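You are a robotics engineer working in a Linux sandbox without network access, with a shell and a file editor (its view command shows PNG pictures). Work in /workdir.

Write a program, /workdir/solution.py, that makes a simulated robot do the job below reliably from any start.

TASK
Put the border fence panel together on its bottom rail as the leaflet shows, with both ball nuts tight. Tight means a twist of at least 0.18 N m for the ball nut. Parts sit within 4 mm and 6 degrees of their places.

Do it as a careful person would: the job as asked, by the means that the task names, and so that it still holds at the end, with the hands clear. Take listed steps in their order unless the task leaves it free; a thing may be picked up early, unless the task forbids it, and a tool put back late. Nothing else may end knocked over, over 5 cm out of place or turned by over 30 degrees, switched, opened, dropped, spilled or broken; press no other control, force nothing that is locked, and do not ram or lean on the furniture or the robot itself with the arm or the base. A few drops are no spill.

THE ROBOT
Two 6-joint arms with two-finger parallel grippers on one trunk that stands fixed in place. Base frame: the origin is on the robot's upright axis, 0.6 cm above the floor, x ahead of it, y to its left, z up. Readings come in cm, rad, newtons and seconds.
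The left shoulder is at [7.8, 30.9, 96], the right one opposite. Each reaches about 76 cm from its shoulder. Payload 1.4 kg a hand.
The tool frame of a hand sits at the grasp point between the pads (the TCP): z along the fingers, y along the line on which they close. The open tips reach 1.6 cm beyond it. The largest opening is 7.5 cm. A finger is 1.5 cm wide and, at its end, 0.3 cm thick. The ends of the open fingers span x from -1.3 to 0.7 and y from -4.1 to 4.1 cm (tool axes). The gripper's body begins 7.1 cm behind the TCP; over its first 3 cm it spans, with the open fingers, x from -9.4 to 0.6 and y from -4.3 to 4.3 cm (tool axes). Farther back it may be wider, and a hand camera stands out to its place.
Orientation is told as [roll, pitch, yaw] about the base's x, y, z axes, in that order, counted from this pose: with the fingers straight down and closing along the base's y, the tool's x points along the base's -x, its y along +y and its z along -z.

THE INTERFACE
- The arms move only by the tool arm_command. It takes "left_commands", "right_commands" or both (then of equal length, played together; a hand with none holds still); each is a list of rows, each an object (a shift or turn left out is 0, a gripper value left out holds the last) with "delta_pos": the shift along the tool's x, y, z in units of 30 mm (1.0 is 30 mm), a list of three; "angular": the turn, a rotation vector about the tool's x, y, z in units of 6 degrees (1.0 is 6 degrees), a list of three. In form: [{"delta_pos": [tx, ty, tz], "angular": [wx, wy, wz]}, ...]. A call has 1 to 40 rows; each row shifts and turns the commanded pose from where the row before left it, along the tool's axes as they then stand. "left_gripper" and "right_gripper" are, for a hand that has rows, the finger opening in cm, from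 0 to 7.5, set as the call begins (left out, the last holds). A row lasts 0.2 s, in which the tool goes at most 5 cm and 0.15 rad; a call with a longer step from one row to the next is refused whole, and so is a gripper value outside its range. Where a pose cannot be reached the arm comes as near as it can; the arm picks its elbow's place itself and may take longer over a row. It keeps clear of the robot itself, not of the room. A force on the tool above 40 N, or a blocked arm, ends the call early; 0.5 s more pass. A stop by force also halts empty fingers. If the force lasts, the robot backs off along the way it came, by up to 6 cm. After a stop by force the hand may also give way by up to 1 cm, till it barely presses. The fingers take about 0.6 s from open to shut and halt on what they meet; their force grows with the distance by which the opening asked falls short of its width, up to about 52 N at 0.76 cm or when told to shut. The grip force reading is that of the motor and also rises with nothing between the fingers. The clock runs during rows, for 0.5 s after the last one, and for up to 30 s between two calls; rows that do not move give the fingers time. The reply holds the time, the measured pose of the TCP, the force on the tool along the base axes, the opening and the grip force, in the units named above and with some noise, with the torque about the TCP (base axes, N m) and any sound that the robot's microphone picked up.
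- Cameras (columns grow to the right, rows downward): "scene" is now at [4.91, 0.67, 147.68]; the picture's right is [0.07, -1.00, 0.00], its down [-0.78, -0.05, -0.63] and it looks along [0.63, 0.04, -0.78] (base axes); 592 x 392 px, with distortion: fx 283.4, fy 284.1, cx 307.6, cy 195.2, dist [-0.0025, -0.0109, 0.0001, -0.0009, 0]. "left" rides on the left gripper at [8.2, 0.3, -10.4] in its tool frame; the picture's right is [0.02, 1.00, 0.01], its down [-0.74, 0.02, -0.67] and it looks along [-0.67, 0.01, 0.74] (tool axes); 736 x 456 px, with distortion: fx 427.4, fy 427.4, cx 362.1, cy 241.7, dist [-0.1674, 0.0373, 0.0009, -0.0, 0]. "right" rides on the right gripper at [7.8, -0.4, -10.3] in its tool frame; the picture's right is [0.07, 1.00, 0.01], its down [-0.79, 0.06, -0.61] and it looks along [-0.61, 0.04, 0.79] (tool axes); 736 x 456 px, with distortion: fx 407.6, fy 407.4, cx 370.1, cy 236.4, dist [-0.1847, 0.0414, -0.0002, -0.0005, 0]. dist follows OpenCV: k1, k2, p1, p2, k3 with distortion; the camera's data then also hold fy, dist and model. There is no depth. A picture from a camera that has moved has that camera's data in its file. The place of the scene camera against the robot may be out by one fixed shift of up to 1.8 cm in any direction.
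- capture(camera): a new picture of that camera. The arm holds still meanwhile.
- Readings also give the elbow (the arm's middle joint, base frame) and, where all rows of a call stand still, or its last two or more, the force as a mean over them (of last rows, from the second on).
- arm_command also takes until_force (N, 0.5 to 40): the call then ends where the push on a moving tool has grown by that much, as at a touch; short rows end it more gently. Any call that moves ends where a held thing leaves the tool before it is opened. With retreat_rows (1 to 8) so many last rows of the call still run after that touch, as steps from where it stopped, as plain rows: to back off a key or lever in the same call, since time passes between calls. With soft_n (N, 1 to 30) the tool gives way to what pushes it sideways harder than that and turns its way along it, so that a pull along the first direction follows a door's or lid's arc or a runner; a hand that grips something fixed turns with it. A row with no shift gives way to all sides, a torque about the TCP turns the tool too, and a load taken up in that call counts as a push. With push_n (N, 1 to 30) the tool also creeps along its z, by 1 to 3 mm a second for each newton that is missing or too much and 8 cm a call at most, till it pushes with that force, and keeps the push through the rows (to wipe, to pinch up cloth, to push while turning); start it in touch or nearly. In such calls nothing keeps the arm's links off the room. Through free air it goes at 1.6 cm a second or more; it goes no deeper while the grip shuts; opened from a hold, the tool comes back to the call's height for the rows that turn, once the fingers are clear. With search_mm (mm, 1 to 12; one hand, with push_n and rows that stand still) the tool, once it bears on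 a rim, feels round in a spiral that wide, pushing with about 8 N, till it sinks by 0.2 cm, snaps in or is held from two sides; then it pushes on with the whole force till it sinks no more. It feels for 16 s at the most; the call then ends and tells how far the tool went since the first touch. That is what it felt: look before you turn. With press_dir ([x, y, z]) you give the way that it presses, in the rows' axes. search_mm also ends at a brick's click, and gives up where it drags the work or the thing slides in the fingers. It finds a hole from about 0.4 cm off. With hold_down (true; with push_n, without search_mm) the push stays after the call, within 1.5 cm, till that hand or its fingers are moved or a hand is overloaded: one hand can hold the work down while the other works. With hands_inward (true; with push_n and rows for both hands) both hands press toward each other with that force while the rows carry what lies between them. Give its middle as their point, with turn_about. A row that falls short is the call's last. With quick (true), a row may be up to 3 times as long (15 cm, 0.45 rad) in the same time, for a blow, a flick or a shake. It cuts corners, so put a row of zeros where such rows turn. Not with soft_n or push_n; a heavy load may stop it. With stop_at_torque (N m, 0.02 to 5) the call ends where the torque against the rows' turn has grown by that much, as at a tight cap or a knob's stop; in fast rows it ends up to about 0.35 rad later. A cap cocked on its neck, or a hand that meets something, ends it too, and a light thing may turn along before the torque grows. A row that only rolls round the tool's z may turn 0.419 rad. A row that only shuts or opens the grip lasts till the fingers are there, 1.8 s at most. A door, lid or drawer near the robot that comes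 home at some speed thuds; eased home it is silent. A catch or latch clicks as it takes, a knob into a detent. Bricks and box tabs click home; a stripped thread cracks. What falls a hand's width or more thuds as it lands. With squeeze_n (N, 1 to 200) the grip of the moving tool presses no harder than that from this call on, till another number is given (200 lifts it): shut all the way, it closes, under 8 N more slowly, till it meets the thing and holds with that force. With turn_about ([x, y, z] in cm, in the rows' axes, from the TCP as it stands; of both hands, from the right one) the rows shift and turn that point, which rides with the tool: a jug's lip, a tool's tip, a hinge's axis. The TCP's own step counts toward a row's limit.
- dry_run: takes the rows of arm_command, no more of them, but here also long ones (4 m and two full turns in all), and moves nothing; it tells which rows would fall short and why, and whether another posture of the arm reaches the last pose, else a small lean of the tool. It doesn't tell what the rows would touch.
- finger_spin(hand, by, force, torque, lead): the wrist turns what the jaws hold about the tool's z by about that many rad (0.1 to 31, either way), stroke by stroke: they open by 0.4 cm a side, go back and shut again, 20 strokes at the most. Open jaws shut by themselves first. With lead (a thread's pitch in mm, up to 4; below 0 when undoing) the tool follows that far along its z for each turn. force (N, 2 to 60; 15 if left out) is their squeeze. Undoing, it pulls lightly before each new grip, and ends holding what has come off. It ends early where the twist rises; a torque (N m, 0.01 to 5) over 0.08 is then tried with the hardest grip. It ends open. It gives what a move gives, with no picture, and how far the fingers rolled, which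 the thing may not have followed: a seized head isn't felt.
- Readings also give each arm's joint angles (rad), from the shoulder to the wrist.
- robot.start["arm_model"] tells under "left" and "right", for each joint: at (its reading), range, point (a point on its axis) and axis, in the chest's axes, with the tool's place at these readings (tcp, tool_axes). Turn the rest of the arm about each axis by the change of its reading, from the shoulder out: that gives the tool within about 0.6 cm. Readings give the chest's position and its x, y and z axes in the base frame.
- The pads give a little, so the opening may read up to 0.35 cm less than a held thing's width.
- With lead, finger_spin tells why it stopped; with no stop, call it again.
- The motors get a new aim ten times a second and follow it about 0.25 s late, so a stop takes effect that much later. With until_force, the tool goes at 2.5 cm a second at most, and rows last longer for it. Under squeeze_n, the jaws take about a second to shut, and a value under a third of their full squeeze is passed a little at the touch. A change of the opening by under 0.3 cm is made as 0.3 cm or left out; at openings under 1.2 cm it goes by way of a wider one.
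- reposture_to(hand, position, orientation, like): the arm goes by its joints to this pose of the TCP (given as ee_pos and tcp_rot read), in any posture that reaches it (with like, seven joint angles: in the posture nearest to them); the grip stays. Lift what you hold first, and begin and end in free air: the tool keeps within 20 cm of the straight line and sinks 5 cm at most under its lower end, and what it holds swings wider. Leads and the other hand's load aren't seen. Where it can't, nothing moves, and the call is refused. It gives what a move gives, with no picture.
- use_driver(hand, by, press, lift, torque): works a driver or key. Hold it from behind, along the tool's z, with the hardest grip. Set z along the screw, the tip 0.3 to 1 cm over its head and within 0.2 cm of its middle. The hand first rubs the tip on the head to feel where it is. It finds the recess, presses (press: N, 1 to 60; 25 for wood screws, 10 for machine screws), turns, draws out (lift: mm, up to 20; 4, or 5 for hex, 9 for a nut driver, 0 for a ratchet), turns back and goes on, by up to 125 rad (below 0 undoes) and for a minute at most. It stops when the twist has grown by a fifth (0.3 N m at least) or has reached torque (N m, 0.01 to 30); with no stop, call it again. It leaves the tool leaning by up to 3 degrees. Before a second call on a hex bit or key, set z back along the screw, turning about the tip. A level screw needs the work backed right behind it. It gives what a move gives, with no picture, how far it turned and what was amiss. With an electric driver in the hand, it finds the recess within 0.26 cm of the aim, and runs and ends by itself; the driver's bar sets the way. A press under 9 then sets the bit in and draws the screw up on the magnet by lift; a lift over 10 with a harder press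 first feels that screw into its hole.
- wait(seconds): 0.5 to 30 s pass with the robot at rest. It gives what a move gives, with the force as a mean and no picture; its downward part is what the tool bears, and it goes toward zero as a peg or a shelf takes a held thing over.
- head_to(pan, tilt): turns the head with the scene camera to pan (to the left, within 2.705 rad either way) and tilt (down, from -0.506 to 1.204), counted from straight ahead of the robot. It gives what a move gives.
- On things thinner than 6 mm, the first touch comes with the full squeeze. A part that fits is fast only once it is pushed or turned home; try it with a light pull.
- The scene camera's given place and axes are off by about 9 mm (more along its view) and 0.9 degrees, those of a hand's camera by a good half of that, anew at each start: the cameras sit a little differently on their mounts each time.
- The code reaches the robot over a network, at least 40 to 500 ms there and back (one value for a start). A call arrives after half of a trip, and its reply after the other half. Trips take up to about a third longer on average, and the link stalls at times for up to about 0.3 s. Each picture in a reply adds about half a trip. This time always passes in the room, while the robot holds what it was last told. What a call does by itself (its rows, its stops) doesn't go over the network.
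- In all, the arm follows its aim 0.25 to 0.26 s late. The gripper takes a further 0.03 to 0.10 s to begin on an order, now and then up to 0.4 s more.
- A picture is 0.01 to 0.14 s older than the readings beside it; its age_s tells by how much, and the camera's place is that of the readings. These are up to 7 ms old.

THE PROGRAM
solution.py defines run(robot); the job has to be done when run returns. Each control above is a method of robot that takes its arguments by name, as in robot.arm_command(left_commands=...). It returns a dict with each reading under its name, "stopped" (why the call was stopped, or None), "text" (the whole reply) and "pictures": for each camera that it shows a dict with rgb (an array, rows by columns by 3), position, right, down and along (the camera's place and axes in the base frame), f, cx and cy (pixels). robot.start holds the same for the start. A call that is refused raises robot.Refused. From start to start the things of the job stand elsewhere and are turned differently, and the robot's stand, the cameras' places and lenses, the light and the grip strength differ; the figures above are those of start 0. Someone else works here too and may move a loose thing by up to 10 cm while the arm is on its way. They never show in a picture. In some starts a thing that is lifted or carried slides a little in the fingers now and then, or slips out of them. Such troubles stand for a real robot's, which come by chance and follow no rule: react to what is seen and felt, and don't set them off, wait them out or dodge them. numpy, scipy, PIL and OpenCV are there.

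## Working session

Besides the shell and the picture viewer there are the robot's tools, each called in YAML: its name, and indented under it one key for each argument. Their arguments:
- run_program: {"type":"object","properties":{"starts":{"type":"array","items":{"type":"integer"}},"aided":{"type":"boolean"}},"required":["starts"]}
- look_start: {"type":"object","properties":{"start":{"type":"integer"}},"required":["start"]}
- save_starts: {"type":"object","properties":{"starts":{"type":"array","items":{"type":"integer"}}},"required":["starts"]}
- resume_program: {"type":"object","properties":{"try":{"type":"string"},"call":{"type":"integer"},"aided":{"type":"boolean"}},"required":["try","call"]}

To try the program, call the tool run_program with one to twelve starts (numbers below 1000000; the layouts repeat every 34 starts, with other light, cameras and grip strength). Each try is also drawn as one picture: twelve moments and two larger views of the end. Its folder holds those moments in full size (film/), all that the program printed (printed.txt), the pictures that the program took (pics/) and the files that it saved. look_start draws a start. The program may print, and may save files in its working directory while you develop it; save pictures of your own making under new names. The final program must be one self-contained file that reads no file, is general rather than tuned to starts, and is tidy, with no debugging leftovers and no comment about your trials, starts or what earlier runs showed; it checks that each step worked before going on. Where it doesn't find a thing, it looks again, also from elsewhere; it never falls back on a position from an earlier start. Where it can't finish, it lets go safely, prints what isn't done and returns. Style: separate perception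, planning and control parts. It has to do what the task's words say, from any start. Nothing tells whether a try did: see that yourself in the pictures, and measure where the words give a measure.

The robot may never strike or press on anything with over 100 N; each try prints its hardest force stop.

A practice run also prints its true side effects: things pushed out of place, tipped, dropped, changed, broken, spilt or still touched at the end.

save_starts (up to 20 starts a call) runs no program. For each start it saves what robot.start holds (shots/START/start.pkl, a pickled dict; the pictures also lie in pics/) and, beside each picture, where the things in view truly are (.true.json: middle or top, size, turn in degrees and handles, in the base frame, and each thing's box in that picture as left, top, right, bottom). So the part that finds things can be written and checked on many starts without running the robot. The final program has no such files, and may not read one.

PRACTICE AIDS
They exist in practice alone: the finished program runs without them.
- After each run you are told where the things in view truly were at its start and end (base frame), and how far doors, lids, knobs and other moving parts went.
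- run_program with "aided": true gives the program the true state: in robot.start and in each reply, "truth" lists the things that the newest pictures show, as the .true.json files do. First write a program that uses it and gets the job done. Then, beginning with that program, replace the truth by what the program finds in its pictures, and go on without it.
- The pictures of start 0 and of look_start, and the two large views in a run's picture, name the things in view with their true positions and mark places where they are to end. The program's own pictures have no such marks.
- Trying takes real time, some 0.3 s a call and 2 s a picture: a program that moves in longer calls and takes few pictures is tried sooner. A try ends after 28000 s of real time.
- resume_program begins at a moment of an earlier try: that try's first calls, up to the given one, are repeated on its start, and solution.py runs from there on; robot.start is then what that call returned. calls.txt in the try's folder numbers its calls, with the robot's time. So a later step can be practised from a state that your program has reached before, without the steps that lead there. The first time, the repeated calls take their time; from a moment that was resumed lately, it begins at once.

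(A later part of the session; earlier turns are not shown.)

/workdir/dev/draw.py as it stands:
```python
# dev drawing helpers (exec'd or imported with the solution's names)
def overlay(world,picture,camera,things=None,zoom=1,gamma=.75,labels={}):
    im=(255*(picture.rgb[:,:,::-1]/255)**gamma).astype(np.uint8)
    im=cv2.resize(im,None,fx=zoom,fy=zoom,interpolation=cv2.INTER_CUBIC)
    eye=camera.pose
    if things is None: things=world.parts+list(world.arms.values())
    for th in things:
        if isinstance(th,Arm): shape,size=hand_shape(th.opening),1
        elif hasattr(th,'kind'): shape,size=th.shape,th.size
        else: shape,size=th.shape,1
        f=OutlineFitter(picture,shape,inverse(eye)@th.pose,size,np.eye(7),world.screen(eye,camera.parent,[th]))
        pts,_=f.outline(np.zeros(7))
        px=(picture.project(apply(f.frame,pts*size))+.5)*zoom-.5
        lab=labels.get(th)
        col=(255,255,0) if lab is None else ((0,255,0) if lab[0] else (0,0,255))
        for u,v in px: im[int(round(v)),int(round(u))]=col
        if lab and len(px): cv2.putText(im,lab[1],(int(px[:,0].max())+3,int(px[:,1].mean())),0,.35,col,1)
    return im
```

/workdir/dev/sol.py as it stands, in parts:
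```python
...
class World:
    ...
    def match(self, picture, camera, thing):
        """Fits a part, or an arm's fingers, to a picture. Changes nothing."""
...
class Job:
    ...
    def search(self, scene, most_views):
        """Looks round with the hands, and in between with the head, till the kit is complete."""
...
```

```bash
cd /workdir/dev; cat ed.py; cat e7.py; cat build.py; wc hooks.py; cat src/40_finder.py
```

```text
import glob
def edit(p,*pairs):
    p=glob.glob('/workdir/dev/src/'+p+'*')[0] if p[0].isdigit() else '/workdir/dev/'+p
    s=open(p).read()
    for a,b in zip(pairs[::2],pairs[1::2]):
        if isinstance(a,tuple):
            assert s.count(a[0])==1,(p,a,s.count(a[0]));i=s.index(a[0]);j=s.index(a[1],i+1) if a[1] else len(s);s=s[:i]+b+s[j:]
        else:
            assert s.count(a)==1,(p,a,s.count(a));s=s.replace(a,b)
    open(p,'w').write(s)
import traceback
def run(robot):
    robot=Spy(robot);stop=ARGS[0];most=int(ARGS[1])
    if len(ARGS)>2:
        j=restore('/workdir/runs/'+ARGS[2]);H.world=j.world
        for k,v in dict(part=None,bound_for=(),idle_steps=0).items(): j.__dict__.setdefault(k,v)
        j.setbacks=0
        if len(ARGS)>3: exec(ARGS[3],dict(globals(),j=j,w=j.world))
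    else:
        j=Job(robot);H.world=j.world
        if not any(j.attempt(j.prepare) for _ in range(3)): return
        checkpoint(j,'prepared')
        if start_no()<22: log('AUDIT',audit(j.world,saved_truth(start_no())))
    w=j.world
    try:
      while not (open_seats(w) and stop in open_seats(w)[0].kind.name) and j.setbacks<most and j.attempt(j.step) is not False:
        checkpoint(j,'')
      checkpoint(j,'end')
      if not w.load: j.stand_clear()
      j.report()
    except Exception: log(traceback.format_exc())
    flush_overlay()
import glob,sys,os
src=''.join(open(f).read() for f in sorted(glob.glob('/workdir/dev/src/*.py')))
open('/workdir/dev/sol.py','w').write(src+"\nexec(open('/workdir/dev/hooks.py').read())\n")
if len(sys.argv)>1:
    if sys.argv[1]=='final': open('/workdir/solution.py','w').write(src)
    else: open('/workdir/solution.py','w').write("import sys\nsys.path.insert(0,'/workdir/dev')\nimport sol\nfrom sol import *\nARGS=%r\n"%sys.argv[2:]+open('/workdir/dev/'+sys.argv[1]).read())
 111  428 7218 hooks.py


# =============================================================================
# Perception: finding things whose places are not known
# =============================================================================

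CLOSE_VIEW = 42.0
LOOK_ALIKES = ((POST,), (PLAIN, TWISTED), (TOP_RAIL,), (FINIAL,), (SHOE, NUT))


def bench_grid(world, step, low=(14, -85), high=(95, 85)):
    """Points on the bench and its boards, as far as an arm can reach and a little more."""
    xs, ys = np.meshgrid(*(np.arange(first, last, step) for first, last in zip(low, high)))
    points = np.c_[xs.ravel(), ys.ravel(), np.zeros(xs.size)]
    points = points[np.hypot(points[:, 0] - 6, np.abs(points[:, 1]) - 30) < 90]
    points[:, 2] = world.support(points)
    return points


@dataclass
class Guess:
    """Where a thing may be, with spreads in world axes about its middle, and what it stands in or on."""
    kind: Kind
    place: np.ndarray
    spread: tuple
    holder: Frame
    merit: float = 0.0


class Finder:
    """Searches one picture: first by colour, then by edges, and last by fitting the outline.

    The unknown parts are those that this picture has not borne out; they are looked for anew.
    """

    def __init__(self, world, picture, camera, unknown=()):
        self.world, self.picture, self.camera, self.unknown = world, picture, camera, list(unknown)
        self.is_close, self.to_eye = camera is not world.head, inverse(camera.pose)
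        self.pixel = 1.15 * (camera.pose[2, 3] - world.bench + 4) / picture.focal
        self.edges = picture.edge_maps((0, 0), picture.valid.shape[::-1])
        self.warmth, self.masks = self._colours()

    def pixels(self, points):
        return self.picture.project(apply(self.to_eye, points))

    def cells(self, points):
        """Row and column of the points; those outside the picture fall on its rim."""
        pixels, (rows, columns) = self.pixels(points) + 0.5, self.picture.valid.shape
        return pixels[..., 1].clip(0, rows - 1).astype(int), pixels[..., 0].clip(0, columns - 1).astype(int)

    def window(self, width):
        return np.ones((int(width / self.pixel) | 1,) * 2, np.uint8)

    def uncovered(self, boards=False):
        """Which pixels show neither the robot nor a known thing."""
        world, eye, mask = self.world, self.camera.pose, self.picture.valid.astype(np.uint8)
        solids = [apply(part.pose, solid * part.size) for part in world.parts if part not in self.unknown
                  for solid in part.shape.solids[int(part.kind in (RACK, BOARD) and not boards):]]
        solids += [apply(world.table.pose, list(itertools.product(*zip(low + (0, 2, 1), high - (0, 2, 3)))))
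                   for low, high in world.clutter] + ROBOT_BODY.solids[:1]
        for arm in world.arms.values():
            solids += [apply(arm.pose, solid) for solid in hand_shape(arm.opening).solids]
            if arm is not self.camera.parent:
                solids += [centre + ring(0, radius + 0.5, sides=12) @ eye[:3, :3].T
                           for centre, radius in zip(*arm.spheres(arm.joints, arm.opening))]
        for solid in solids:
            if ((solid - eye[:3, 3]) @ eye[:3, 2]).min() > 1:
                cv2.fillConvexPoly(mask, cv2.convexHull(np.round(self.pixels(solid)).astype(np.int32)), 0)
        return cv2.erode(mask, np.ones((3, 3), np.uint8)) > 0

    def _colours(self):
        """How warm each pixel is and which material it may show, judged against the colour of the bench."""
        rgb = cv2.GaussianBlur(self.picture.rgb, (0, 0), 0.7)
        spots = bench_grid(self.world, 1.0, (28, -60), (80, 60))
        cells = self.cells(spots[self.world.inside_boards(spots) < 0])
        samples = rgb[cells][self.uncovered()[cells]]
        red, green, blue = samples.T
        samples = samples[(green > 55) & (2 * green > red + blue) & (red < 1.35 * blue)]
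        shade = rgb / (np.median(samples, axis=0) if len(samples) > 20 else np.median(rgb)) + 0.03
        red, green, blue = np.moveaxis(shade, 2, 0)
        light, warmth = shade.mean(axis=2), (red - blue) / (red + blue)
        purple = cv2.GaussianBlur((red + blue - 2 * green) / (3 * light), (0, 0), 0.7)
        darkness = light / cv2.morphologyEx(light, cv2.MORPH_CLOSE, self.window(9))
        glow = warmth - cv2.morphologyEx(warmth, cv2.MORPH_OPEN, self.window(5))
        iron = ((darkness < 0.75) & (warmth < 0.12)) | ((darkness < 0.5) & (warmth < 0.3))
        return warmth, {
            "iron": iron, "steel": iron | ((purple > 0.012) & (warmth < 0.15) & (light < 1.3)),
            "brass": (warmth > 0.3) & (glow > 0.07) & (purple < 0.05), "wood": warmth > 0.14,
            "paper": cv2.erode(darkness, self.window(8)) < 0.75,
            "bench": (np.abs(warmth) < 0.08) & (darkness > 0.6) & (light > 0.35)}

    def colour_shares(self, spots, offsets, mask, least):
        """Which spots have enough of these offsets on the mask: 1 is right, -1 wrong and 0 covered."""
        index, right, wrong = np.arange(len(spots)), np.zeros(len(spots)), np.zeros(len(spots))
        for some in np.split(offsets, (1, 4)):
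            values = mask[self.cells(spots[index, None] + some)]
            right[index] += (values > 0).sum(axis=1)
            wrong[index] += (values < 0).sum(axis=1)
            index = index[wrong[index] <= 2 + right[index]]
        shares = right / (right + wrong + 1)
        return np.where((right > 0.35 * len(offsets)) & (shares > least), shares, 0)

    def edge_merits(self, kind, turned, spots, edges):
        """How well the outline of a thing with these axes meets the picture's edges at each spot."""
        size, merits = self.world.size_of(kind), np.zeros(len(spots))
        tiles = np.floor(spots[:, :2] / (90 * self.pixel)) @ (1, 1000)
        for tile in np.unique(tiles):
            some = spots[tiles == tile]
            seen = self.to_eye @ shift(*some.mean(axis=0)) @ turned
            points, normals = OutlineFitter(self.picture, kind.shape, seen, size, np.eye(7), Screen()).outline(np.zeros(7))
            if len(points) > 15:
                few = np.searchsorted(np.cumsum(emphasis(normals)), np.linspace(0.01, 0.99, 50))
                ways = np.round(np.arctan2(normals[few, 1], normals[few, 0]) / np.pi * EDGE_DIRECTIONS).astype(int)
                cells = self.cells(some[:, None] + apply(turned, points[few] * size))
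                merits[tiles == tile] = edges[(ways % EDGE_DIRECTIONS, *cells)].mean(axis=1)
        return merits

    def spots_for(self, kind, step):
        spots, eye = bench_grid(self.world, step), self.camera.pose[:3, 3]
        if kind in LOOSE_KINDS:
            spots = spots[self.world.inside_bench(spots) > -0.5]
            for leaflet in self.world.of_kind(LEAFLET):
                along, back, _ = apply(inverse(leaflet.pose), spots).T
                spots = spots[(np.abs(along) > 19) | (back < 0)]
        else:
            spots[:, 2] = self.world.bench
            if kind is not BOTTOM_RAIL:
                spots = spots[norm(spots - self.world.rail.centre) < 48]
        return spots[norm(spots - eye) < CLOSE_VIEW + kind.shape.extent.max() / 2] if self.is_close else spots

    def guesses(self, kind, leaning, most):
        """The likeliest places for a thing of this kind that rests with this lean."""
        world, size = self.world, self.world.size_of(kind)
        rest = kind.resting(leaning, size)
        length = np.abs(rest[:2, :3] * kind.shape.extent).max()
        step = max(0.3, length / 45)
        turn_step = min(2 * step / length, 0.3 if self.is_close else 0.4)
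        if kind.period > np.pi:
            yaws = heading(world.rail.pose) + np.arange(-0.6, 0.6, turn_step)
        else:
            yaws = np.arange(0, kind.period if np.sin(leaning) < 0.1 else 2 * np.pi, turn_step) - np.pi
        mask = np.where(self.masks[kind.material], 1, -1).astype(np.int8) * self.uncovered(kind is BOARD)
        edges = np.array([cv2.dilate(each, self.window(1.3 * step)) for each in self.edges])
        spots = self.spots_for(kind, step) + 0.6 * UP * (kind is TOP_RAIL)
        near_material = cv2.dilate((mask > 0).astype(np.uint8), self.window(1 + length / 10))
        spots = spots[near_material[self.cells(spots + apply(rest, kind.shape.centre * size))] > 0]
        found = [np.zeros((0, 5))]
        for yaw in yaws:
            turned = turn(Z, yaw) @ rest
            shares = self.colour_shares(spots, apply(turned, kind.shape.core * size), mask, 0.6)
            good = np.flatnonzero(shares)
            merits = self.edge_merits(kind, turned, spots[good], edges) + 0.3 * shares[good]
            found.append(np.c_[spots[good], np.full(len(good), yaw), merits])
        found, chosen = np.concatenate(found), []
        while len(found) and len(chosen) < most and found[:, 4].max() > 0.45:
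            best = found[found[:, 4].argmax()]
            chosen.append(best)
            is_crowded = sum(norm(each[:2] - best[:2]) < 2 for each in chosen) > self.is_close
            is_alike = is_crowded | (np.abs(wrap(found[:, 3] - best[3], np.ptp(yaws) + turn_step)) < 1.5 * turn_step)
            found = found[~((norm(found[:, :2] - best[:2]) < 2) & is_alike)]
        return [Guess(kind, shift(*each[:3]) @ turn(Z, each[3]) @ rest,
                      self.spread_at(kind, each[:3], step, turn_step), world.table) for each in chosen]

    def spread_at(self, kind, spot, step, turn_step):
        """Small things may lean on a board's edge, and the top rail on whatever is under it."""
        height, tilt = 0.03, 0.003
        if kind is TOP_RAIL:
            height, tilt = 0.6, 0.05
        elif kind is LEAFLET:
            tilt = 0.03
        elif kind in (SHOE, NUT, FINIAL):
            height, tilt = (0.35, 0.17) if abs(self.world.inside_boards(spot)) < 2 else (0.04, 0.015)
        return step, step, height, tilt, tilt, 0.6 * turn_step

    def rack_guesses(self, kind):
        holes = [(x, 0) for x in RACK_POSTS] if kind is POST else [(x, RACK_DEPTH) for x in RACK_PICKETS]
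        return [Guess(kind, rack.pose @ shift(*self.world.size * np.r_[hole, RACK_FLOOR]),
                      (0.15, 0.15, 0.05, 0.006, 0.006, 0.01), rack) for rack in self.world.of_kind(RACK) for hole in holes]

    def all_guesses(self, kinds, fallen=False):
        """Guesses for things as they are laid out, or for bars that have fallen over."""
        for kind in kinds:
            may_lie = kind not in BARS and (self.is_close or kind is not SHOE)
            for leaning in kind.leans if fallen else (0, *kind.leans * may_lie):
                yield from self.guesses(kind, leaning, 2 + 2 * kind.count)
            if kind in BARS and not fallen:
                yield from self.rack_guesses(kind)

    def share_in_view(self, part):
        return self.world.share_in_view(self.picture, self.camera.pose, self.camera.parent, part, self.unknown)

    def share_on_material(self, part, mask=True):
        points = apply(part.pose, part.shape.core * self.world.size)
        return (self.masks[part.kind.material] & mask)[self.cells(points)].mean()

    def is_gone(self, part, mask=True):
        """Whether the picture clearly shows that nothing of the kind is where the part should be."""
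        is_near = not self.is_close or norm(part.centre - self.camera.pose[:3, 3]) < CLOSE_VIEW
        return is_near and self.share_in_view(part) > 0.8 and self.share_on_material(part, mask) < 0.15

    def block_redness(self, rack):
        """How much redder the blocks of a rack in this pose look than its board."""
        rows = [(0, RACK_TOP), (RACK_DEPTH, RACK_TOP), (-6, BOARD_THICKNESS), (-9, BOARD_THICKNESS)]
        points = np.array([(x, y, z) for y, z in rows for x in np.linspace(-6.5, 6.5, 20)])
        red, green, _ = self.picture.rgb[self.cells(apply(rack, points * self.world.size))].T
        blocks, board = np.percentile(((red - green) / (red + green + 1)).reshape(2, -1), 70, axis=1)
        return blocks - board

    def has_room(self, guess, centre, others):
        """Whether a thing with this middle keeps out of the other parts, and out of the rack's blocks."""
        for rack in self.world.of_kind(RACK):
            spot, boxes = apply(inverse(rack.pose), centre)[:2] / rack.size, rack.shape.boxes[1:, :, :2]
            if guess.holder is not rack and ((boxes[:, 0] < spot) & (spot < boxes[:, 1])).all(axis=1).any():
                return False
        return all(norm((centre - other.centre)[:2]) > 0.42 * (guess.kind.width + other.kind.width) for other in others)

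    def try_out(self, guess, least=np.inf):
        """Fits a guess and notes its merit. With enough of it, the thing joins the world."""
        world, kind = self.world, guess.kind
        others = [other for other in world.of_kind(*LOOSE_KINDS) if other not in self.unknown and not other.is_held]
        part = Part(world, kind, guess.place, guess.holder)
        part.loosen(guess.spread, shift(*part.centre))
        share = self.share_in_view(part)
        fit = world.match(self.picture, self.camera, part) if share > (0.5 if self.is_close else 0.3) else None
        guess.merit = 0
        if fit and fit.shown > 0.4:
            centre = apply(part.pose @ from_twist(fit.change), part.shape.centre * world.size)
            if kind in FIXTURES or self.has_room(guess, centre, others):
                is_fallen = lean(guess.place) > 0.5 and not (kind is NUT and lean(guess.place) > 1)
                oddness = 2 * is_fallen + (kind in BARS and guess.holder is world.table)
                guess.merit = fit.merit - 0.2 * (1 - fit.shown) - 0.06 * oddness
        if fit and kind is RACK:
            guess.merit += np.clip(5 * self.block_redness(part.pose @ from_twist(fit.change)), 0, 0.3) - 0.3
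        if guess.merit < least:
            return world.forget(part)
        if guess.holder is world.table:
            part.loosen((8, 8, 0, 0, 0, 0.3 * (kind in FIXTURES)), shift(*part.centre))
        if self.is_close or kind is TOP_RAIL:
            part.note_sighting(self.camera)
        if part.certainty and kind not in (LEAFLET, BOARD):
            return world.accept(fit)
        return world.tie(part, self.camera, fit)

    def lacks(self, kinds):
        """From afar, look-alikes are only told apart by their number, and one too many is kept in mind."""
        known = [part for part in self.world.of_kind(*kinds) if part not in self.unknown]
        spare = SHOE in kinds and not self.is_close and self.world.missing(*kinds) > 0
        return len(known) < sum(kind.count for kind in kinds) + spare

    def find(self, kinds, guesses, least):
        """Adopts the best of the guesses, as long as the kit lacks things of these kinds."""
        guesses = list(guesses) if self.lacks(kinds) else []
        for guess in guesses:
            self.try_out(guess)
        for guess in sorted(guesses, key=lambda each: -each.merit):
            if guess.merit > least and self.lacks([guess.kind] if self.is_close else kinds):
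                self.try_out(guess, least)
        self.to_eye = inverse(self.camera.pose)

    def find_front(self):
        """The bench's front edge, as a frame before the rail with x along the edge and y onto the bench."""
        yaws, gaps = (each.ravel() for each in np.meshgrid(np.arange(-0.6, 0.6, 0.01), np.arange(12, 40, 0.3)))
        frames = self.world.rail.pose @ turn(Z, yaws) @ shift(y=-gaps)
        along, inward, _, middle = np.moveaxis(frames[:, None, :3], -1, 0)
        line = middle + along * np.linspace(-62, 62, 50)[:, None]
        run = self.pixels(line[:, 30]) - self.pixels(line[:, 20])
        ways = np.round(np.arctan2(run[:, 0], -run[:, 1]) / np.pi * EDGE_DIRECTIONS).astype(int) % EDGE_DIRECTIONS
        on_bench = sum(self.masks["bench"][self.cells(line + depth * inward)] for depth in (1, 2.5, 4.5)) / 3
        shown = self.uncovered()[self.cells(line)]
        contrast = norm(self.picture.rgb[self.cells(line + inward)] - self.picture.rgb[self.cells(line - inward)])
        merits = self.edges[(ways[:, None], *self.cells(line))] * on_bench ** 2 * contrast / (contrast + 15)
        return frames[np.argmax((merits * shown).sum(axis=1) / (shown.sum(axis=1) + 8) - 0.004 * gaps)]

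    def _trace_side(self, board, frame, side, slack, shown):
        """How far the board reaches toward one side of a frame, and how clearly its edge shows there."""
        size, (low, high) = self.world.size, board.shape.boxes[0, :, :2]
        reach, ahead, _, behind = np.roll(np.r_[high, -low], -side) * size
        frame = frame @ turn(Z, side * QUARTER)
        height = BOARD_THICKNESS * size * (apply(inverse(frame), self.camera.pose[:3, 3])[0] < reach)
        outs = np.arange(reach - slack, reach + slack, 0.08)
        points = apply(frame, shift(outs[:, None], np.linspace(1.5 - behind, ahead - 1.5, 30), height)[..., :3, 3])
        inner, outer, beyond = (self.picture.sample(self.pixels(points + out * frame[:3, 0]), self.warmth)
                                for out in (-1.5 * self.pixel, 1.5 * self.pixel, 4.0))
        usable = shown[self.cells(points)]
        steps = (inner - np.abs(outer)).clip(0, 0.4) * (outer < 0.6 * inner) * np.where(beyond < 0.6 * inner, 1, 0.4)
        steps = (steps * usable).sum(axis=1) / (usable.sum(axis=1) + 6)
        return (outs[steps.argmax()] if steps.max() > 0.07 else reach) / size, steps.max()

    def trace_boards(self, slack):
        """Finds the edges of the boards, whose sizes vary, within this distance of where they are thought to be."""
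        shown = self.uncovered()
        for board in self.world.of_kind(RACK, BOARD):
            yaws = np.arange(-0.2, 0.2, 0.01) if board.kind is BOARD and not self.is_close else [0.0]
            sides = np.array([[self._trace_side(board, board.pose @ turn(Z, yaw), side, slack, shown)
                               for side in range(4)] for yaw in yaws])
            best = sides[..., 1].sum(axis=1).argmax()
            board.correct([0, 0, 0, 0, 0, yaws[best]])
            if board.kind is RACK:
                sides[best, ::2, 0] = RACK.shape.extent[0] / 2
            board.shape = board_shape(sides[best, :, 0], board.kind is RACK)

    def find_fixtures(self):
        world = self.world
        for kind in FIXTURES:
            if world.missing(kind) and (world.rail or kind is BOTTOM_RAIL):
                self.find([kind], self.guesses(kind, 0, 4), 0.2 if kind is LEAFLET else 0.3)
            world.rail = next(iter(world.of_kind(BOTTOM_RAIL)), None)
        if world.front is None and not world.missing(*FIXTURES):
            self.trace_boards(7)
            world.front = self.find_front()
            self.find_clutter()

    def find_clutter(self):
        """Notes the cloths, which are all that is large, warm in colour and not a board."""
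        cloth = (self.masks["wood"] & self.uncovered(boards=True)).astype(np.uint8)
        cloth = cv2.morphologyEx(cv2.morphologyEx(cloth, cv2.MORPH_CLOSE, self.window(1.5)), cv2.MORPH_OPEN, self.window(5))
        spots = bench_grid(self.world, 2.5)
        spots = spots[(cloth[self.cells(spots + 2 * UP)] > 0) & (np.abs(spots[:, 1]) > 15)]
        for x in np.unique(spots[:, 0]):
            ys = np.sort(spots[spots[:, 0] == x, 1])
            for run in np.split(ys, np.flatnonzero(np.diff(ys) > 3) + 1):
                self.world.clutter.append((np.r_[x - 1.2, run[0] - 0.5, 0], np.r_[x + 1.2, run[-1] + 0.5, 6]))

    def find_parts(self):
        """Finds what the kit lacks, and drops the suspects that this explains or refutes."""
        world, least = self.world, 0.62 if self.is_close else 0.5
        for part in world.suspects if not self.is_close else []:
            world.forget(part)
        for kinds in LOOK_ALIKES:
            if kinds[0] in BARS:
                self.find(kinds, (guess for kind in kinds for guess in self.rack_guesses(kind)), least + 0.06)
        for kinds in LOOK_ALIKES:
            self.find(kinds, self.all_guesses(kinds), least)
            standing = [part for part in world.of_kind(*kinds) if lean(part.pose) < 0.5]
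            if kinds[0] in BARS and len(standing) < sum(kind.count for kind in kinds):
                self.find(kinds, self.all_guesses(kinds, fallen=True), least)
        unexplained = self.uncovered()
        for part in self.unknown:
            others = [other for other in world.of_kind(*LOOSE_KINDS) if other not in self.unknown]
            if any(norm(other.centre - part.centre) < 2.5 for other in others) or self.is_gone(part, unexplained):
                world.forget(part)
        for part in world.unsure:
            kinds = next(kinds for kinds in LOOK_ALIKES if part.kind in kinds)
            if not world.missing(*([part.kind] if part.certainty else kinds)):
                world.forget(part)
```

```bash
cd /workdir/dev; sed -n '/^class OutlineFitter/,$p' src/20_outline.py; sed -n '/^@dataclass/,/^class OutlineFitter/p' src/20_outline.py | head -20; grep -n "def look\|def measure\|def match\|_measure\|pic %" hooks.py | cut -c1-200
```

```text
class OutlineFitter:
    """Finds a shape in a picture near a predicted pose, within that pose's covariance."""

    def __init__(self, picture, shape, frame, size, covariance, screen):
        self.picture, self.shape, self.frame, self.size, self.screen = picture, shape, frame, size, screen
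        spread, axes = np.linalg.eigh(covariance)
        self.root = axes * np.sqrt(np.maximum(spread, 1e-14))
        self.spacing, self.shown = 4.0, 0.0

    def placed(self, change):
        return self.frame @ from_twist(change), self.size * np.exp(change[6])

    def outline(self, change):
        """Visible outline points in the shape's own axes, and their picture normals."""
        shape, (frame, size) = self.shape, self.placed(change)
        eye = inverse(frame)[:3, 3] / size
        facing = np.einsum("eij,ej->ei", shape.normals, unit(eye - shape.ends[:, 0]))
        edges = np.flatnonzero(np.where(shape.is_rim, facing[:, 0] > 0.25, facing.prod(axis=1) < 0))
        ends = self.picture.project(apply(frame, shape.ends[edges] * size))
        lengths = np.minimum(norm(ends[:, 1] - ends[:, 0]), 900) * np.where(shape.is_rim[edges], 1.5, 1) + 1e-6
        self.spacing = np.clip(lengths.sum() / 90, 1.2, 4.0)
        marks = np.r_[0, np.cumsum(lengths)]
        stations = np.arange(self.spacing / 2, marks[-1], self.spacing)
        index = np.searchsorted(marks, stations) - 1
        edges, length = edges[index], lengths[index]
        share = 0.5 + ((stations - marks[index]) / length - 0.5) * np.where(length > 6, 1 - 3 / length, 1)
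        start, run = shape.ends[edges, 0], shape.ends[edges, 1] - shape.ends[edges, 0]
        points = start + share[:, None] * run
        rim = shape.is_rim[edges]
        outward = np.where(rim[:, None], shape.normals[edges, 1], shape.normals[edges].sum(axis=1))
        plane = unit(np.cross(run, start - eye))
        plane *= np.sign((plane * outward).sum(axis=1))[:, None]
        beside = points + plane * (1.5 * norm(points - eye) / self.picture.focal)[:, None]
        enter, leave = slab_crossings(eye, beside, shape.slabs)
        crossed = (enter < leave) & (np.arange(len(shape.slabs)) != shape.owner[edges, None])
        keep = ~(crossed & ((enter < 1) | ~(rim[:, None] | shape.is_motley))).any(axis=1)
        seen = apply(frame, points * size)
        whole = keep.sum()
        keep &= self.picture.shows(seen)
        keep[keep] = ~self.screen.hides(seen[keep])
        self.shown = keep.sum() / max(whole, 1)
        return points[keep], unit((plane[keep] @ frame[:3, :3].T)[:, :2])

    def flow(self, change, points):
        """Pixels of the points, and how they move with the whitened unknowns."""
        frame, size = self.placed(change)
        points = points * size
        seen = apply(frame, points)
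        lens = np.zeros((len(points), 2, 3))
        lens[:, 0, 0] = lens[:, 1, 1] = 1
        lens[:, :, 2] = -seen[:, :2] / seen[:, 2:]
        slide = (lens * (self.picture.focal / seen[:, 2, None, None])) @ frame[:3, :3]
        rates = np.concatenate([slide, np.cross(points[:, None], slide), slide @ points[..., None]], axis=2)
        return self.picture.project(seen), rates @ self.root

    def coarse_guesses(self, points, normals):
        """Random search over the covariance, on edge maps that get sharper each round."""
        some = np.searchsorted(np.cumsum(emphasis(normals)), np.linspace(0.005, 0.995, min(90, len(points))))
        normals = normals[some]
        pixels, rates = self.flow(np.zeros(7), points[some])
        _, spread, ways = np.linalg.svd(np.einsum("ni,nik->nk", normals, rates), full_matrices=False)
        spread /= np.sqrt(len(some))
        if spread[0] < 0.8:
            return [np.zeros(7)]
        margin = 4 * norm(rates).max() + 8
        limit = np.array(self.picture.valid.shape[::-1])
        low = np.clip(pixels.min(axis=0) - margin, 0, limit - 8).astype(int)
        high = np.clip(pixels.max(axis=0) + margin, low + 8, limit).astype(int)
        maps = np.pad(self.picture.edge_maps(low, high), ((0, 0), (1, 1), (1, 1)))
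        direction = np.round(np.arctan2(normals[:, 1], normals[:, 0]) / np.pi * EDGE_DIRECTIONS).astype(int)
        flat_rates = rates.reshape(-1, 7).T.astype(np.float32)

        def cells(blur):
            return np.prod(np.maximum(1, 3.5 * spread / (blur + 0.7)))

        blur = next((b for b in (0, 1, 2, 3, 4, 6) if cells(b) < 5000), 8)
        random = np.random.default_rng(0)
        guesses = random.normal(0, 1.3, (int(np.clip(4 * cells(blur), 200, 30000)), 7)) * (spread > 0.3 * blur + 0.2)
        while True:
            wide = np.array([cv2.dilate(m, np.ones((2 * blur + 1,) * 2)) for m in maps])
            moved = ((guesses @ ways).astype(np.float32) @ flat_rates).reshape(len(guesses), -1, 2)
            spots = (moved + (pixels - low + 1.5).astype(np.float32)).astype(np.int32)
            merit = wide[direction % EDGE_DIRECTIONS, spots[..., 1].clip(0, wide.shape[1] - 1),
                         spots[..., 0].clip(0, wide.shape[2] - 1)].mean(axis=1) - 0.003 * norm(guesses) ** 2
            guesses = guesses[np.argsort(-merit)[:100]]
            if blur == 0:
                break
            stir = np.minimum(0.5 * (blur + 0.5) / (spread + 1e-9), 0.7) * (spread > 0.2)
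            guesses = np.r_[guesses, np.repeat(guesses, 25, axis=0) + random.normal(0, 1, (2500, 7)) * stir]
            blur //= 2
        distinct = []
        for guess in guesses:
            if all(norm((guess - other) * spread) > 2.5 for other in distinct):
                distinct.append(guess)
        return [guess @ ways for guess in distinct[:3]]

    def refine(self, whitened):
        """Robust Gauss-Newton steps on the distances between outline and picture edges."""
        unknowns = np.r_[whitened, 0]
        for step, reach in enumerate((4, 3, 2.5, 2, 2)):
            change = self.root @ unknowns[:7]
            if step in (0, 2):
                points, normals = self.outline(change)
                if len(points) < 12:
                    return None
            pixels, rates = self.flow(change, points)
            rates = np.c_[np.einsum("ni,nik->nk", normals, rates), np.full(len(points), OUTLINE_BIAS)]
            distance, trust = self.picture.find_edges(pixels, normals, reach)
            target = distance + rates @ unknowns
            for _ in range(4):
                miss = target - rates @ unknowns
                weight = trust / (1 + (miss / (0.4 * reach)) ** 2) ** 2 * self.spacing / (4 * EDGE_NOISE ** 2)
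                information, pull = (rates.T * weight) @ rates, (rates.T * weight) @ target
                unknowns = np.linalg.solve(information + np.eye(8), pull)
        support = emphasis(normals) @ (trust * np.exp(-0.5 * ((target - rates @ unknowns) / 0.7) ** 4))
        via_bias = information[:7, 7] / (information[7, 7] + 1)
        information, pull = information[:7, :7] - np.outer(via_bias, information[7, :7]), pull[:7] - via_bias * pull[7]
        unroot = np.linalg.inv(self.root)
        return Fit(self.root @ unknowns[:7], unroot.T @ information @ unroot, unroot.T @ pull,
                   support, unknowns @ unknowns, self.shown)

    def promise(self):
        """The information on the twist that a picture from here would give."""
        points, normals = self.outline(np.zeros(7))
        if len(points) < 25:
            return np.zeros((6, 6))
        rates = np.einsum("ni,nik->nk", normals, self.flow(np.zeros(7), points)[1]) @ np.linalg.inv(self.root)
        rates = (rates - rates.mean(axis=0))[:, :6]
        return rates.T @ rates * self.spacing / (8 * EDGE_NOISE ** 2)

    def fit(self):
        """The best fit, or None where too little of the shape is in view."""
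        points, normals = self.outline(np.zeros(7))
        if len(points) < 20:
            return None
        fits = [self.refine(guess) for guess in self.coarse_guesses(points, normals)]
        return max(filter(None, fits), key=lambda fit: fit.merit, default=None)
@dataclass
class Fit:
    """A fitted outline: evidence on [twist, log size] in information form, and its quality."""
    change: np.ndarray
    information: np.ndarray
    pull: np.ndarray
    support: float
    surprise: float
    shown: float
    rows: np.ndarray = None
    floor: np.ndarray = None

    @property
    def merit(self):
        return self.support - 0.004 * self.surprise


class OutlineFitter:
```

```bash
cd /workdir/dev; cat hooks.py
```

```text
# dev hooks: logging, overlays, checkpoints. Exec'd inside the solution's namespace.
import pickle,time,os,copy
np.set_printoptions(precision=2,suppress=True,linewidth=200)
exec(open('/workdir/dev/draw.py').read());exec(open('/workdir/dev/lay.py').read())
class H: calls=0;t=0;n=0;truth=[];labels={};world=None;shot=None;verbose=False;t0=time.time();pic=None;cam=None;reply=None
def log(*a):
    if '/runs/' not in os.getcwd(): return print(*a)
    with open('log.txt','a') as f: print('[%d %.0f]'%(H.calls,H.t),*a,file=f)
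ALLK={k.name:k for k in list(globals().values()) if isinstance(k,Kind)}
ALLS=[s for st in LEAFLET_STEPS for s in st]
class Pk(pickle.Pickler):
    def persistent_id(s,o):
        if isinstance(o,Kind): return o.name
        if isinstance(o,Spy): return '@robot'
        if isinstance(o,Seat): return ALLS.index(o)
        if isinstance(o,Picture): return ('@pic',o.meta)
class Upk(pickle.Unpickler):
    def persistent_load(s,i):
        if isinstance(i,int): return ALLS[i]
        if isinstance(i,tuple): m=dict(i[1]);m['rgb']=np.zeros(m['shape'],np.uint8);return Picture(m)
        return getattr(H,'robot',None) if i=='@robot' else ALLK[i]
def dump(o,f):
    with open(f,'wb') as h: Pk(h).dump(o)
def migrate(w):
    for a in w.arms.values():
        if len(a.errors)==5:
            at=a.slot.start+24;C=np.insert(np.insert(w.covariance,[at]*6,0,0),[at]*6,0,1);C[at:at+6,at:at+6]=np.eye(6)*.03**2;w.covariance=C;a.errors=np.insert(a.errors,4,0,0)
            for m in w.members:
                if m.slot.start>a.slot.start: m.slot=slice(m.slot.start+6,m.slot.stop+6)
            a.slot=slice(a.slot.start,a.slot.stop+6)
def undump(f):
    o=Upk(open(f,'rb')).load();w=o.get('world') if isinstance(o,dict) else getattr(o[0],'world',None) if isinstance(o,tuple) else None
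    if w: migrate(w)
    return o
_pi=Picture.__init__
def _pinit(s,shot): _pi(s,shot);s.meta={k:v for k,v in shot.items() if k!='rgb'};s.meta['shape']=shot['rgb'].shape
Picture.__init__=_pinit
def flush_overlay():
    if H.pic is not None and H.world is not None:
        im=overlay(H.world,H.pic,H.cam,labels=H.labels,zoom=1 if H.pic.rgb.shape[1]>700 else 2)
        cv2.imwrite('p%03d_%d%s.jpg'%(H.n-1,H.calls,H.name[0]),im,[1,92])
        inn=''
        if H.name!='scene' and H.world.rail and getattr(H,'rel',None) is not None: inn='d%.2f/%.2f'%(norm((inverse(H.world.rail.pose)@H.world.arms[H.name].pose)[:3,3]-H.rel[0]),H.rel[1])
        log('pic',H.n-1,H.name,inn,' '.join('%s%s:%s'%('' if v[0] else '!',k.kind.name.replace('picket ','').replace('bud ','').replace('ball ','').replace('end ','')[:2] if hasattr(k,'kind') else 'hand',v[1]) for k,v in H.labels.items() if k in H.world.members))
    H.pic=None;H.labels={}
class Spy:
    def __init__(s,r): s.r=r;s.start=r.start;s.Refused=r.Refused;H.robot=s;H.truth=r.start.get('truth') or []
    def __getattr__(s,name):
        def f(**kw):
            flush_overlay();H.calls+=1
            try: r=getattr(s.r,name)(**kw)
            except s.Refused as e: log('REFUSED',e);raise
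            H.t=r.get('time',H.t);H.reply=r
            if r.get('truth'): H.truth=r['truth']
            if name=='capture':
                sh=r['pictures'][kw['camera']];H.name=kw['camera'];os.makedirs('raw',exist_ok=True);H.rel=None
                if H.name!='scene' and H.world and H.world.rail: a=H.world.arms[H.name];H.rel=(inverse(H.world.rail.pose)@a.pose)[:3,3],np.trace(H.world.doubt(a,H.world.rail,a.pose[:3,3]))**.5
                dump(dict(meta={k:v for k,v in sh.items() if k!='rgb'},png=cv2.imencode('.jpg',sh['rgb'],[1,97,cv2.IMWRITE_JPEG_SAMPLING_FACTOR,cv2.IMWRITE_JPEG_SAMPLING_FACTOR_444])[1],world=H.world,truth=H.truth,cam=kw['camera']),'raw/%03d.pkl'%H.n);H.n+=1
            else:
                extra=[l for l in r['text'].split('head pan')[-1].split('\n')[1:] if l.strip() and not l.startswith('truth')]
                if r.get('stopped') or extra: log('!!',name,r.get('stopped'),' | '.join(extra)[:400])
            return r
        return f
_m=World.match
def _match(s,picture,camera,thing,*a,**k):
    f=_m(s,picture,camera,thing,*a,**k);H.pic,H.cam,H.world=picture,camera,s
    if f: H.labels[thing]=(False,'%.2f/%.0f'%(f.support,f.surprise));f.thing=thing
    return f
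World.match=_match
_a=World.accept
def _accept(s,f): _a(s,f);H.labels[f.thing]=(True,'%.2f/%.0f'%(f.support,f.surprise))
World.accept=_accept
_s=Driver.settle
def _settle(s,arm,tool,point,tol,*a,**k):
    c=H.calls;rid=apply(inverse(arm.pose),point);e0=apply(tool,rid)-point;r=_s(s,arm,tool,point,tol,*a,**k)
    log('   settle',H.calls-c,'%.2f'%r,e0,'->',apply(tool,rid)-apply(arm.pose,rid),'F',arm.force);return r
Driver.settle=_settle
_p=Driver.play
def _play(s,arm,*a,**k):
    r=_p(s,arm,*a,**k)
    with open('joints.txt','a') as f: print(H.calls,'%.1f'%H.t,arm.name,arm.load.kind.name.replace(' ','_') if arm.load else '-',arm.opening,*['%.4f'%x for x in np.r_[arm.joints,arm.command-arm.joints,s.trails[arm].ways,arm.force,arm.moment]],file=f)
    return r
Driver.play=_play
def true_of(part):
    c=[t for t in H.truth if t['name']==part.kind.name]
    return min(c,key=lambda t:norm(np.array(t['centre'])-part.centre),default=None)
def rel_truth(part):
    t,r=true_of(part),true_of(part.world.rail)
    if not t or not r: return 'no truth'
    yaw=wrap(r['yaw']*DEG+QUARTER,np.pi)-QUARTER;R=shift(*r['centre'][:2],r['foot_top_z'][0])@turn(Z,yaw);k=r['size'][0]/32
    return 'true %s yaw %.0f tilt %s | believed %s yaw %.1f lean %.1f'%(apply(inverse(R),t['centre'])/k,wrap(t['yaw']*DEG-yaw,QUARTER)/DEG,t['tilt'],apply(inverse(part.world.rail.pose),part.centre)/part.world.size,wrap(heading(part.pose)-heading(part.world.rail.pose),QUARTER)/DEG,lean(part.pose)/DEG)
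def checkpoint(obj,tag):
    flush_overlay();dump((obj,H.calls,H.n),'ck_%d.pkl'%H.calls);log('CHECKPOINT',tag,'real %.0fs'%(time.time()-H.t0))
def restore(f):
    obj,H.calls,H.n=undump(f)
    for p in obj.world.parts:
        if p.seat: p.seat=next(s for s in ALLS if s.kind is p.kind and s.x==p.seat.x)
    return obj

def audit(w,tr):
    r=[t for t in tr if t['name']=='bottom rail'][0];yaw=wrap(r['yaw']*DEG+QUARTER,np.pi)-QUARTER
    T=shift(*r['centre'][:2],r['foot_top_z'][0])@turn(Z,yaw)@inverse(w.rail.pose);out=[];used=set();worst=0
    for t in tr:
        p=min(w.of_kind(BOTTOM_RAIL,*LOOSE_KINDS),key=lambda p:norm(apply(T,p.centre)-t['centre']));dd=norm(apply(T,p.centre)-t['centre'])
        if dd>2: out.append('MISS %s %s'%(t['name'],np.round(t['centre'][:2])));continue
        used.add(p);worst=max(worst,dd);dy=wrap(heading(T@p.pose)-t['yaw']*DEG,p.kind.period)/DEG
        if p.kind.name!=t['name']: out.append('%s as %s'%(t['name'],p.kind.name+'?'*(2-p.certainty)))
        elif abs(lean(p.pose)/DEG-t['tilt'])>6 or abs(dy)>8 or p.certainty<2: out.append('%s%s lean %.0f/%s dyaw %.0f'%(t['name'],'?'*(2-p.certainty),lean(p.pose)/DEG,t['tilt'],dy))
    out+=['+%s%s%s %.0f'%(p.kind.name.split()[-1],'?'*(2-p.certainty),p.centre[:2].round(),lean(p.pose)/DEG) for p in w.parts if p not in used and p.kind not in FIXTURES]
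    return 'k %.3f/%.3f worst %.1f; '%(w.size,r['size'][0]/32,worst)+'; '.join(out)
def start_no(): return int(os.getcwd().split('start')[-1].split('_')[0])
```

```bash
cd /workdir/dev; python3 - <<'E'
import glob,re,collections,numpy as np
d=collections.defaultdict(list)
for f in glob.glob('/workdir/runs/03[3-6]*/log.txt'):
    cur=None
    for l in open(f):
        m=re.match(r'\[\d+ \d+\] MOVE (\w+ \w+)',l)
        if m: cur={'picket shoe':'sh','ball nut':'nu','bud finial':'fi','end post':'po','plain picket':'pl','twisted picket':'tw','punched top':'pu'}[m[1]]
        if ' pic ' in l and 'scene' not in l and cur:
            m=re.search(r' !?%s:([\d.]+)/(\d+)'%cur,l)
            if m: d[cur].append(float(m[1])-.004*int(m[2]))
for k,v in d.items(): print(k,len(v),np.histogram(v,[0,.4,.5,.6,.7,.8,.9,1.01])[0])
E
grep -n "MOVE bud\|depth\|doubt\|PUT bud" ../runs/036_start10/log.txt | sed -n '/MOVE bud/,$p' | cut -c1-150 | head -50
```

```text
sh 136 [ 0  0  4  9 36 51 36]
pl 62 [ 1  0  0  0 11 22 28]
tw 48 [ 0  0  0  3 14 29  2]
po 54 [ 0  0  0  0  3 33 18]
pu 45 [ 0  0  0  4 12 17 12]
nu 197 [ 1  2  4 14 52 69 55]
fi 117 [ 1  0 16 16 21 37 26]
359:[762 1327] MOVE bud finial left [37.89 -7.01 77.45] cost 0.0 hold [0.29 0.   1.8 ] tilt 28 open 3.6 -8.4
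366:[781 1358] MOVE bud finial left [37.71 -7.81 81.16] cost 0.0 hold [0.88 0.   1.9 ] tilt 29 open 3.2 -8.4
367:[785 1366] doubt 0.08972910941213856 true [-7.99 -0.55 24.81] yaw 0 tilt 1 | believed [-7.92 -0.41 24.94] yaw -0.4 lean 0.1
370:[793 1374]    depth [array([-0.1 , -0.25, -0.03])] [ 13.12  28.91  14.97  -9.34 -18.7   12.27]
372:[795 1380]    depth [array([-0.23, -0.03, -0.75])] [ 11.36  -5.78  13.33   9.83 -25.96  13.39]
374:[801 1387] PUT bud finial (-8.4, np.float64(0.43)) true [-8.37 -0.05 22.06] yaw 0 tilt 0 | believed [-8.28 -0.12 22.23] yaw -0.0 lean 1.1
377:[802 1387] MOVE bud finial right [ 59.5  -40.35  78.27] cost 0.0 hold [ 0.33 -0.    1.89] tilt 28 open 3.6 8.4
384:[817 1408] MOVE bud finial right [ 59.04 -40.35  81.72] cost 0.0 hold [ 0.17 -0.01  1.64] tilt 28 open 3.2 8.4
385:[822 1419] doubt 0.07227290471916917 true [ 8.26 -0.44 24.12] yaw 0 tilt 2 | believed [ 8.26 -0.35 24.2 ] yaw -0.2 lean 2.4
388:[830 1427]    depth [array([-0.21,  0.1 , -0.77])] [-11.09  -4.97  -8.71   6.8   11.58 -10.15]
390:[835 1433] PUT bud finial (8.4, np.float64(0.21)) true [ 8.37 -0.05 22.06] yaw 0 tilt 0 | believed [ 8.4  -0.05 22.13] yaw 0.1 lean 1.1
393:[836 1433] MOVE bud finial right [ 45.29 -29.69  78.3 ] cost 0.2 hold [0.49 0.   1.69] tilt 46 open 3.6 -2.8
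400:[854 1460] MOVE bud finial right [ 44.68 -29.78  82.05] cost 0.1 hold [ 0.54 -0.01  1.67] tilt 46 open 3.2 -2.8
401:[858 1468] doubt 0.09249042509109967 true [-3.36 -0.53 25.99] yaw 1 tilt 1 | believed [-3.32 -0.49 26.07] yaw 0.3 lean 1.2
404:[867 1477]    depth [array([-0.15,  0.58,  0.1 ])] [-16.85  -7.08   5.05   5.42  14.28 -15.89]
406:[870 1484]    depth [array([-0.22,  0.6 ,  0.09])] [-15.43  43.81 -10.83  60.99  30.46   3.11]
410:[879 1495] doubt 0.09363163050683423 true [-3.36 -0.73 25.7 ] yaw 1 tilt 1 | believed [-3.34 -0.67 25.77] yaw 0.3 lean 2.9
413:[888 1503]    depth [array([-0.29,  0.61,  0.16])] [-16.4   -7.31  11.92   0.13  11.54 -15.39]
415:[891 1509]    depth [array([-0.45,  0.64,  0.14])] [-12.65  47.86 -15.64  59.36  22.16   3.04]
419:[900 1518] doubt 0.12913410548517495 true [-3.36 -0.73 25.7 ] yaw 1 tilt 1 | believed [-3.36 -0.62 25.82] yaw 0.8 lean 2.0
422:[909 1526]    depth [array([-0.14,  0.44,  0.15])] [-14.6  -10.8   21.04  -9.08  12.17 -16.93]
424:[912 1533]    depth [array([-0.26,  0.61,  0.12])] [-6.28 37.07  3.7  42.96 15.57  0.55]
428:[921 1541] doubt 0.09948312087348506 true [-3.16 -0.34 26.09] yaw 1 tilt 1 | believed [-3.09 -0.42 26.21] yaw 0.1 lean 2.3
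431:[928 1547]    depth [array([-0.24, -0.05, -1.32])] [-11.62  16.42  -1.04  17.48  14.58  -4.52]
433:[933 1553] PUT bud finial (-2.8, np.float64(0.21)) true [-2.76  0.05 24.12] yaw -3 tilt 0 | believed [-2.74  0.02 24.16] yaw -1.6 lean 0.8
436:[934 1553] MOVE bud finial right [ 69.6  -30.12  77.37] cost 0.1 hold [0.45 0.   1.76] tilt 41 open 3.6 2.8
443:[954 1580] MOVE bud finial right [ 69.34 -31.03  81.55] cost 0.0 hold [0.67 0.01 1.61] tilt 42 open 3.2 2.8
444:[958 1588] doubt 0.09174815245514902 true [ 2.65 -0.34 26.88] yaw 0 tilt 1 | believed [ 2.72 -0.23 26.89] yaw -0.0 lean 0.9
447:[966 1595]    depth [array([-0.15,  0.1 , -0.71])] [-10.03 -25.58  29.61 -25.11  12.39 -15.4 ]
449:[972 1602] PUT bud finial (2.8, np.float64(0.12)) true [ 2.85 -0.05 24.12] yaw -1 tilt 0 | believed [ 2.86 -0.03 24.13] yaw -0.4 lean 0.5
```

```bash
cd /workdir/dev; ./R 036_start10 855 892 "CHECK" 200; ls ../runs/036_start10 | grep "^p1[6-9]" | tr '\n' ' '; cat crop.py sheet.py k3.py
```

```text
[858 1468] doubt 0.09249042509109967 true [-3.36 -0.53 25.99] yaw 1 tilt 1 | believed [-3.32 -0.49 26.07] yaw 0.3 lean 1.2
[858 1468] pic 172 right d0.09/0.15 tw:0.86/5 fi:0.54/9 ba:1.00/1 pu:0.82/4 fi:0.85/2 nu:0.97/2 nu:0.83/0 po:1.00/4 pl:0.95/0 pl:0.90/1 tw:0.91/2 !fi:0.69/20
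[864 1474]    settle 6 6.74 [ 0.59 -0.55  0.21] -> [ 0.5  -0.46  0.06] F [4.4 6.1 1. ]
[867 1477]    depth [array([-0.15,  0.58,  0.1 ])] [-16.85  -7.08   5.05   5.42  14.28 -15.89]
[867 1477] pic 173 right d0.06/0.11 tw:0.85/5 fi:0.60/6 ba:0.99/0 pu:0.84/2 fi:0.70/5 nu:0.89/1 nu:0.95/0 po:1.00/4 pl:0.95/1 pl:0.89/0 tw:0.86/3 !fi:0.71/25
[870 1484]    depth [array([-0.22,  0.6 ,  0.09])] [-15.43  43.81 -10.83  60.99  30.46   3.11]
[870 1484] pic 174 right d0.17/0.11 tw:0.89/7 fi:0.58/2 ba:0.99/1 pu:0.82/1 fi:0.76/2 nu:0.96/1 nu:0.99/1 po:1.00/3 pl:0.96/1 pl:0.94/1 tw:0.91/2 !fi:0.66/26
[873 1486] pic 175 right d0.12/0.24 tw:0.90/5 fi:0.63/8 ba:0.97/3 pu:0.84/10 fi:0.82/2 nu:0.97/1 nu:0.84/1 po:0.99/2 pl:0.96/0 pl:0.94/1 tw:0.87/1 fi:0.75/18
[876 1492] pic 176 left d0.07/0.12 bo:0.92/3 tw:0.94/1 fi:0.81/2 nu:0.92/3 po:0.99/7 pl:0.93/5
[879 1495] doubt 0.09363163050683423 true [-3.36 -0.73 25.7 ] yaw 1 tilt 1 | believed [-3.34 -0.67 25.77] yaw 0.3 lean 2.9
[879 1495] pic 177 left d0.07/0.10 bo:0.92/1 tw:0.92/1 fi:0.81/4 nu:0.90/1 po:0.96/8 pl:0.98/1
[885 1500]    settle 6 5.14 [ 0.81 -0.49  0.52] -> [ 0.33 -0.39  0.07] F [ 0.2  1.1 -1.6]
[888 1503]    depth [array([-0.29,  0.61,  0.16])] [-16.4   -7.31  11.92   0.13  11.54 -15.39]
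[888 1503] pic 178 left d0.02/0.07 bo:0.93/1 tw:0.94/11 fi:0.84/3 nu:0.94/1 po:0.96/7 pl:0.96/0
[891 1509]    depth [array([-0.45,  0.64,  0.14])] [-12.65  47.86 -15.64  59.36  22.16   3.04]
[891 1509] pic 179 left d0.01/0.06 bo:0.98/1 tw:0.93/1 fi:0.83/2 nu:0.94/0 po:0.96/7 pl:0.97/1
p160_793l.jpg p161_795l.jpg p162_801l.jpg p163_802s.jpg p164_805r.jpg p165_817r.jpg p166_822r.jpg p167_830r.jpg p168_835r.jpg p169_836s.jpg p170_840r.jpg p171_854r.jpg p172_858r.jpg p173_867r.jpg p174_870r.jpg p175_873r.jpg p176_876l.jpg p177_879l.jpg p178_888l.jpg p179_891l.jpg p180_894r.jpg p181_897l.jpg p182_900l.jpg p183_909l.jpg p184_912l.jpg p185_915r.jpg p186_918l.jpg p187_921l.jpg p188_928l.jpg p189_933r.jpg p190_934s.jpg p191_937r.jpg p192_954r.jpg p193_958r.jpg p194_966r.jpg p195_972r.jpg p196_973s.jpg p197_977l.jpg p198_981r.jpg import sys,cv2,numpy as np,glob
# crop.py dir cols size gamma idx:x:y:half ...
d=sys.argv[1];cols=int(sys.argv[2]);w=int(sys.argv[3]);g=float(sys.argv[4]);ims=[]
for a in sys.argv[5:]:
    i,x,y,r=map(int,a.split(':'))
    im=cv2.imread(glob.glob(f'{d}/p{i:03d}*.*')[0])
    s=w/2/r
    im=cv2.warpAffine(im,np.float32([[s,0,w/2-s*x],[0,s,w/2-s*y]]),(w,w),flags=cv2.INTER_CUBIC)
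    im=(255*(im/255.)**g).astype(np.uint8);cv2.putText(im,a,(3,14),0,.5,(0,255,255),1);ims.append(im)
while len(ims)%cols: ims.append(ims[0]*0)
cv2.imwrite('/workdir/tmp/a.png',np.vstack([np.hstack(ims[i:i+cols]) for i in range(0,len(ims),cols)]))
import sys,cv2,numpy as np,glob
# sheet.py dir cols width idx...
d=sys.argv[1];cols=int(sys.argv[2]);w=int(sys.argv[3]);idx=[]
for a in sys.argv[4:]:
    if '-' in a: x,y=a.split('-');idx+=range(int(x),int(y)+1)
    else: idx.append(int(a))
ims=[]
for i in idx:
    f=glob.glob(f'{d}/p{i:03d}*.*')
    if not f: continue
    im=cv2.resize(cv2.imread(f[0]),(w,int(w*456/736)),interpolation=cv2.INTER_AREA if w<736 else cv2.INTER_CUBIC);cv2.putText(im,f[0].split('/')[-1][1:-4],(3,14),0,.5,(0,255,255),1);ims.append(im)
while len(ims)%cols: ims.append(ims[0]*0)
cv2.imwrite('/workdir/tmp/a.png',np.vstack([np.hstack(ims[i:i+cols]) for i in range(0,len(ims),cols)]))
from sol import *
import sys
def load(run,n):
    r=undump('/workdir/runs/%s/raw/%03d.pkl'%(run,n));w=r['world'];return w,w.arms.get(r['cam']),Picture(dict(r['meta'],rgb=cv2.imdecode(r['png'],1))),r
```

```bash
cd /workdir/dev; ./J 036_start10 857 869; python3 sheet.py ../runs/036_start10 2 736 173 178
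```

```text
857 r 2.0 0.850 0.665 -0.572 0.838 -0.562 0.597 | -3 9 -17 -33 0 -6 | F 5 6 1
859 r 2.0 0.854 0.644 -0.524 0.794 -0.576 0.592 | -3 7 -9 -44 -12 -9 | F 2 2 -1
860 r 2.0 0.852 0.642 -0.524 0.778 -0.576 0.588 | -1 13 -31 -28 -12 -5 | F 1 1 -1
861 r 2.0 0.852 0.642 -0.523 0.788 -0.578 0.585 | -2 13 -23 -25 -10 -4 | F -2 -3 -4
862 r 2.0 0.853 0.641 -0.523 0.791 -0.578 0.586 | -3 14 -22 -30 -10 0 | F -0 1 -2
863 r 2.0 0.851 0.641 -0.523 0.788 -0.579 0.604 | -4 14 -23 -27 -9 13 | F 3 5 -0
864 r 2.0 0.852 0.641 -0.523 0.792 -0.579 0.595 | -5 14 -22 -32 -9 -10 | F 4 6 1
865 r 2.0 0.852 0.623 -0.464 0.726 -0.578 0.586 | -2 21 -9 -30 3 -7 | F 3 6 3
866 r 2.0 0.852 0.623 -0.464 0.726 -0.578 0.586 | -2 21 -9 -30 3 -7 | F 3 5 2
868 r 2.0 0.852 0.663 -0.544 0.805 -0.558 0.604 | -1 72 -24 26 19 12 | F 1 -0 4
869 r 2.0 0.852 0.663 -0.544 0.805 -0.558 0.604 | -1 72 -25 26 19 12 | F -2 -3 3
```

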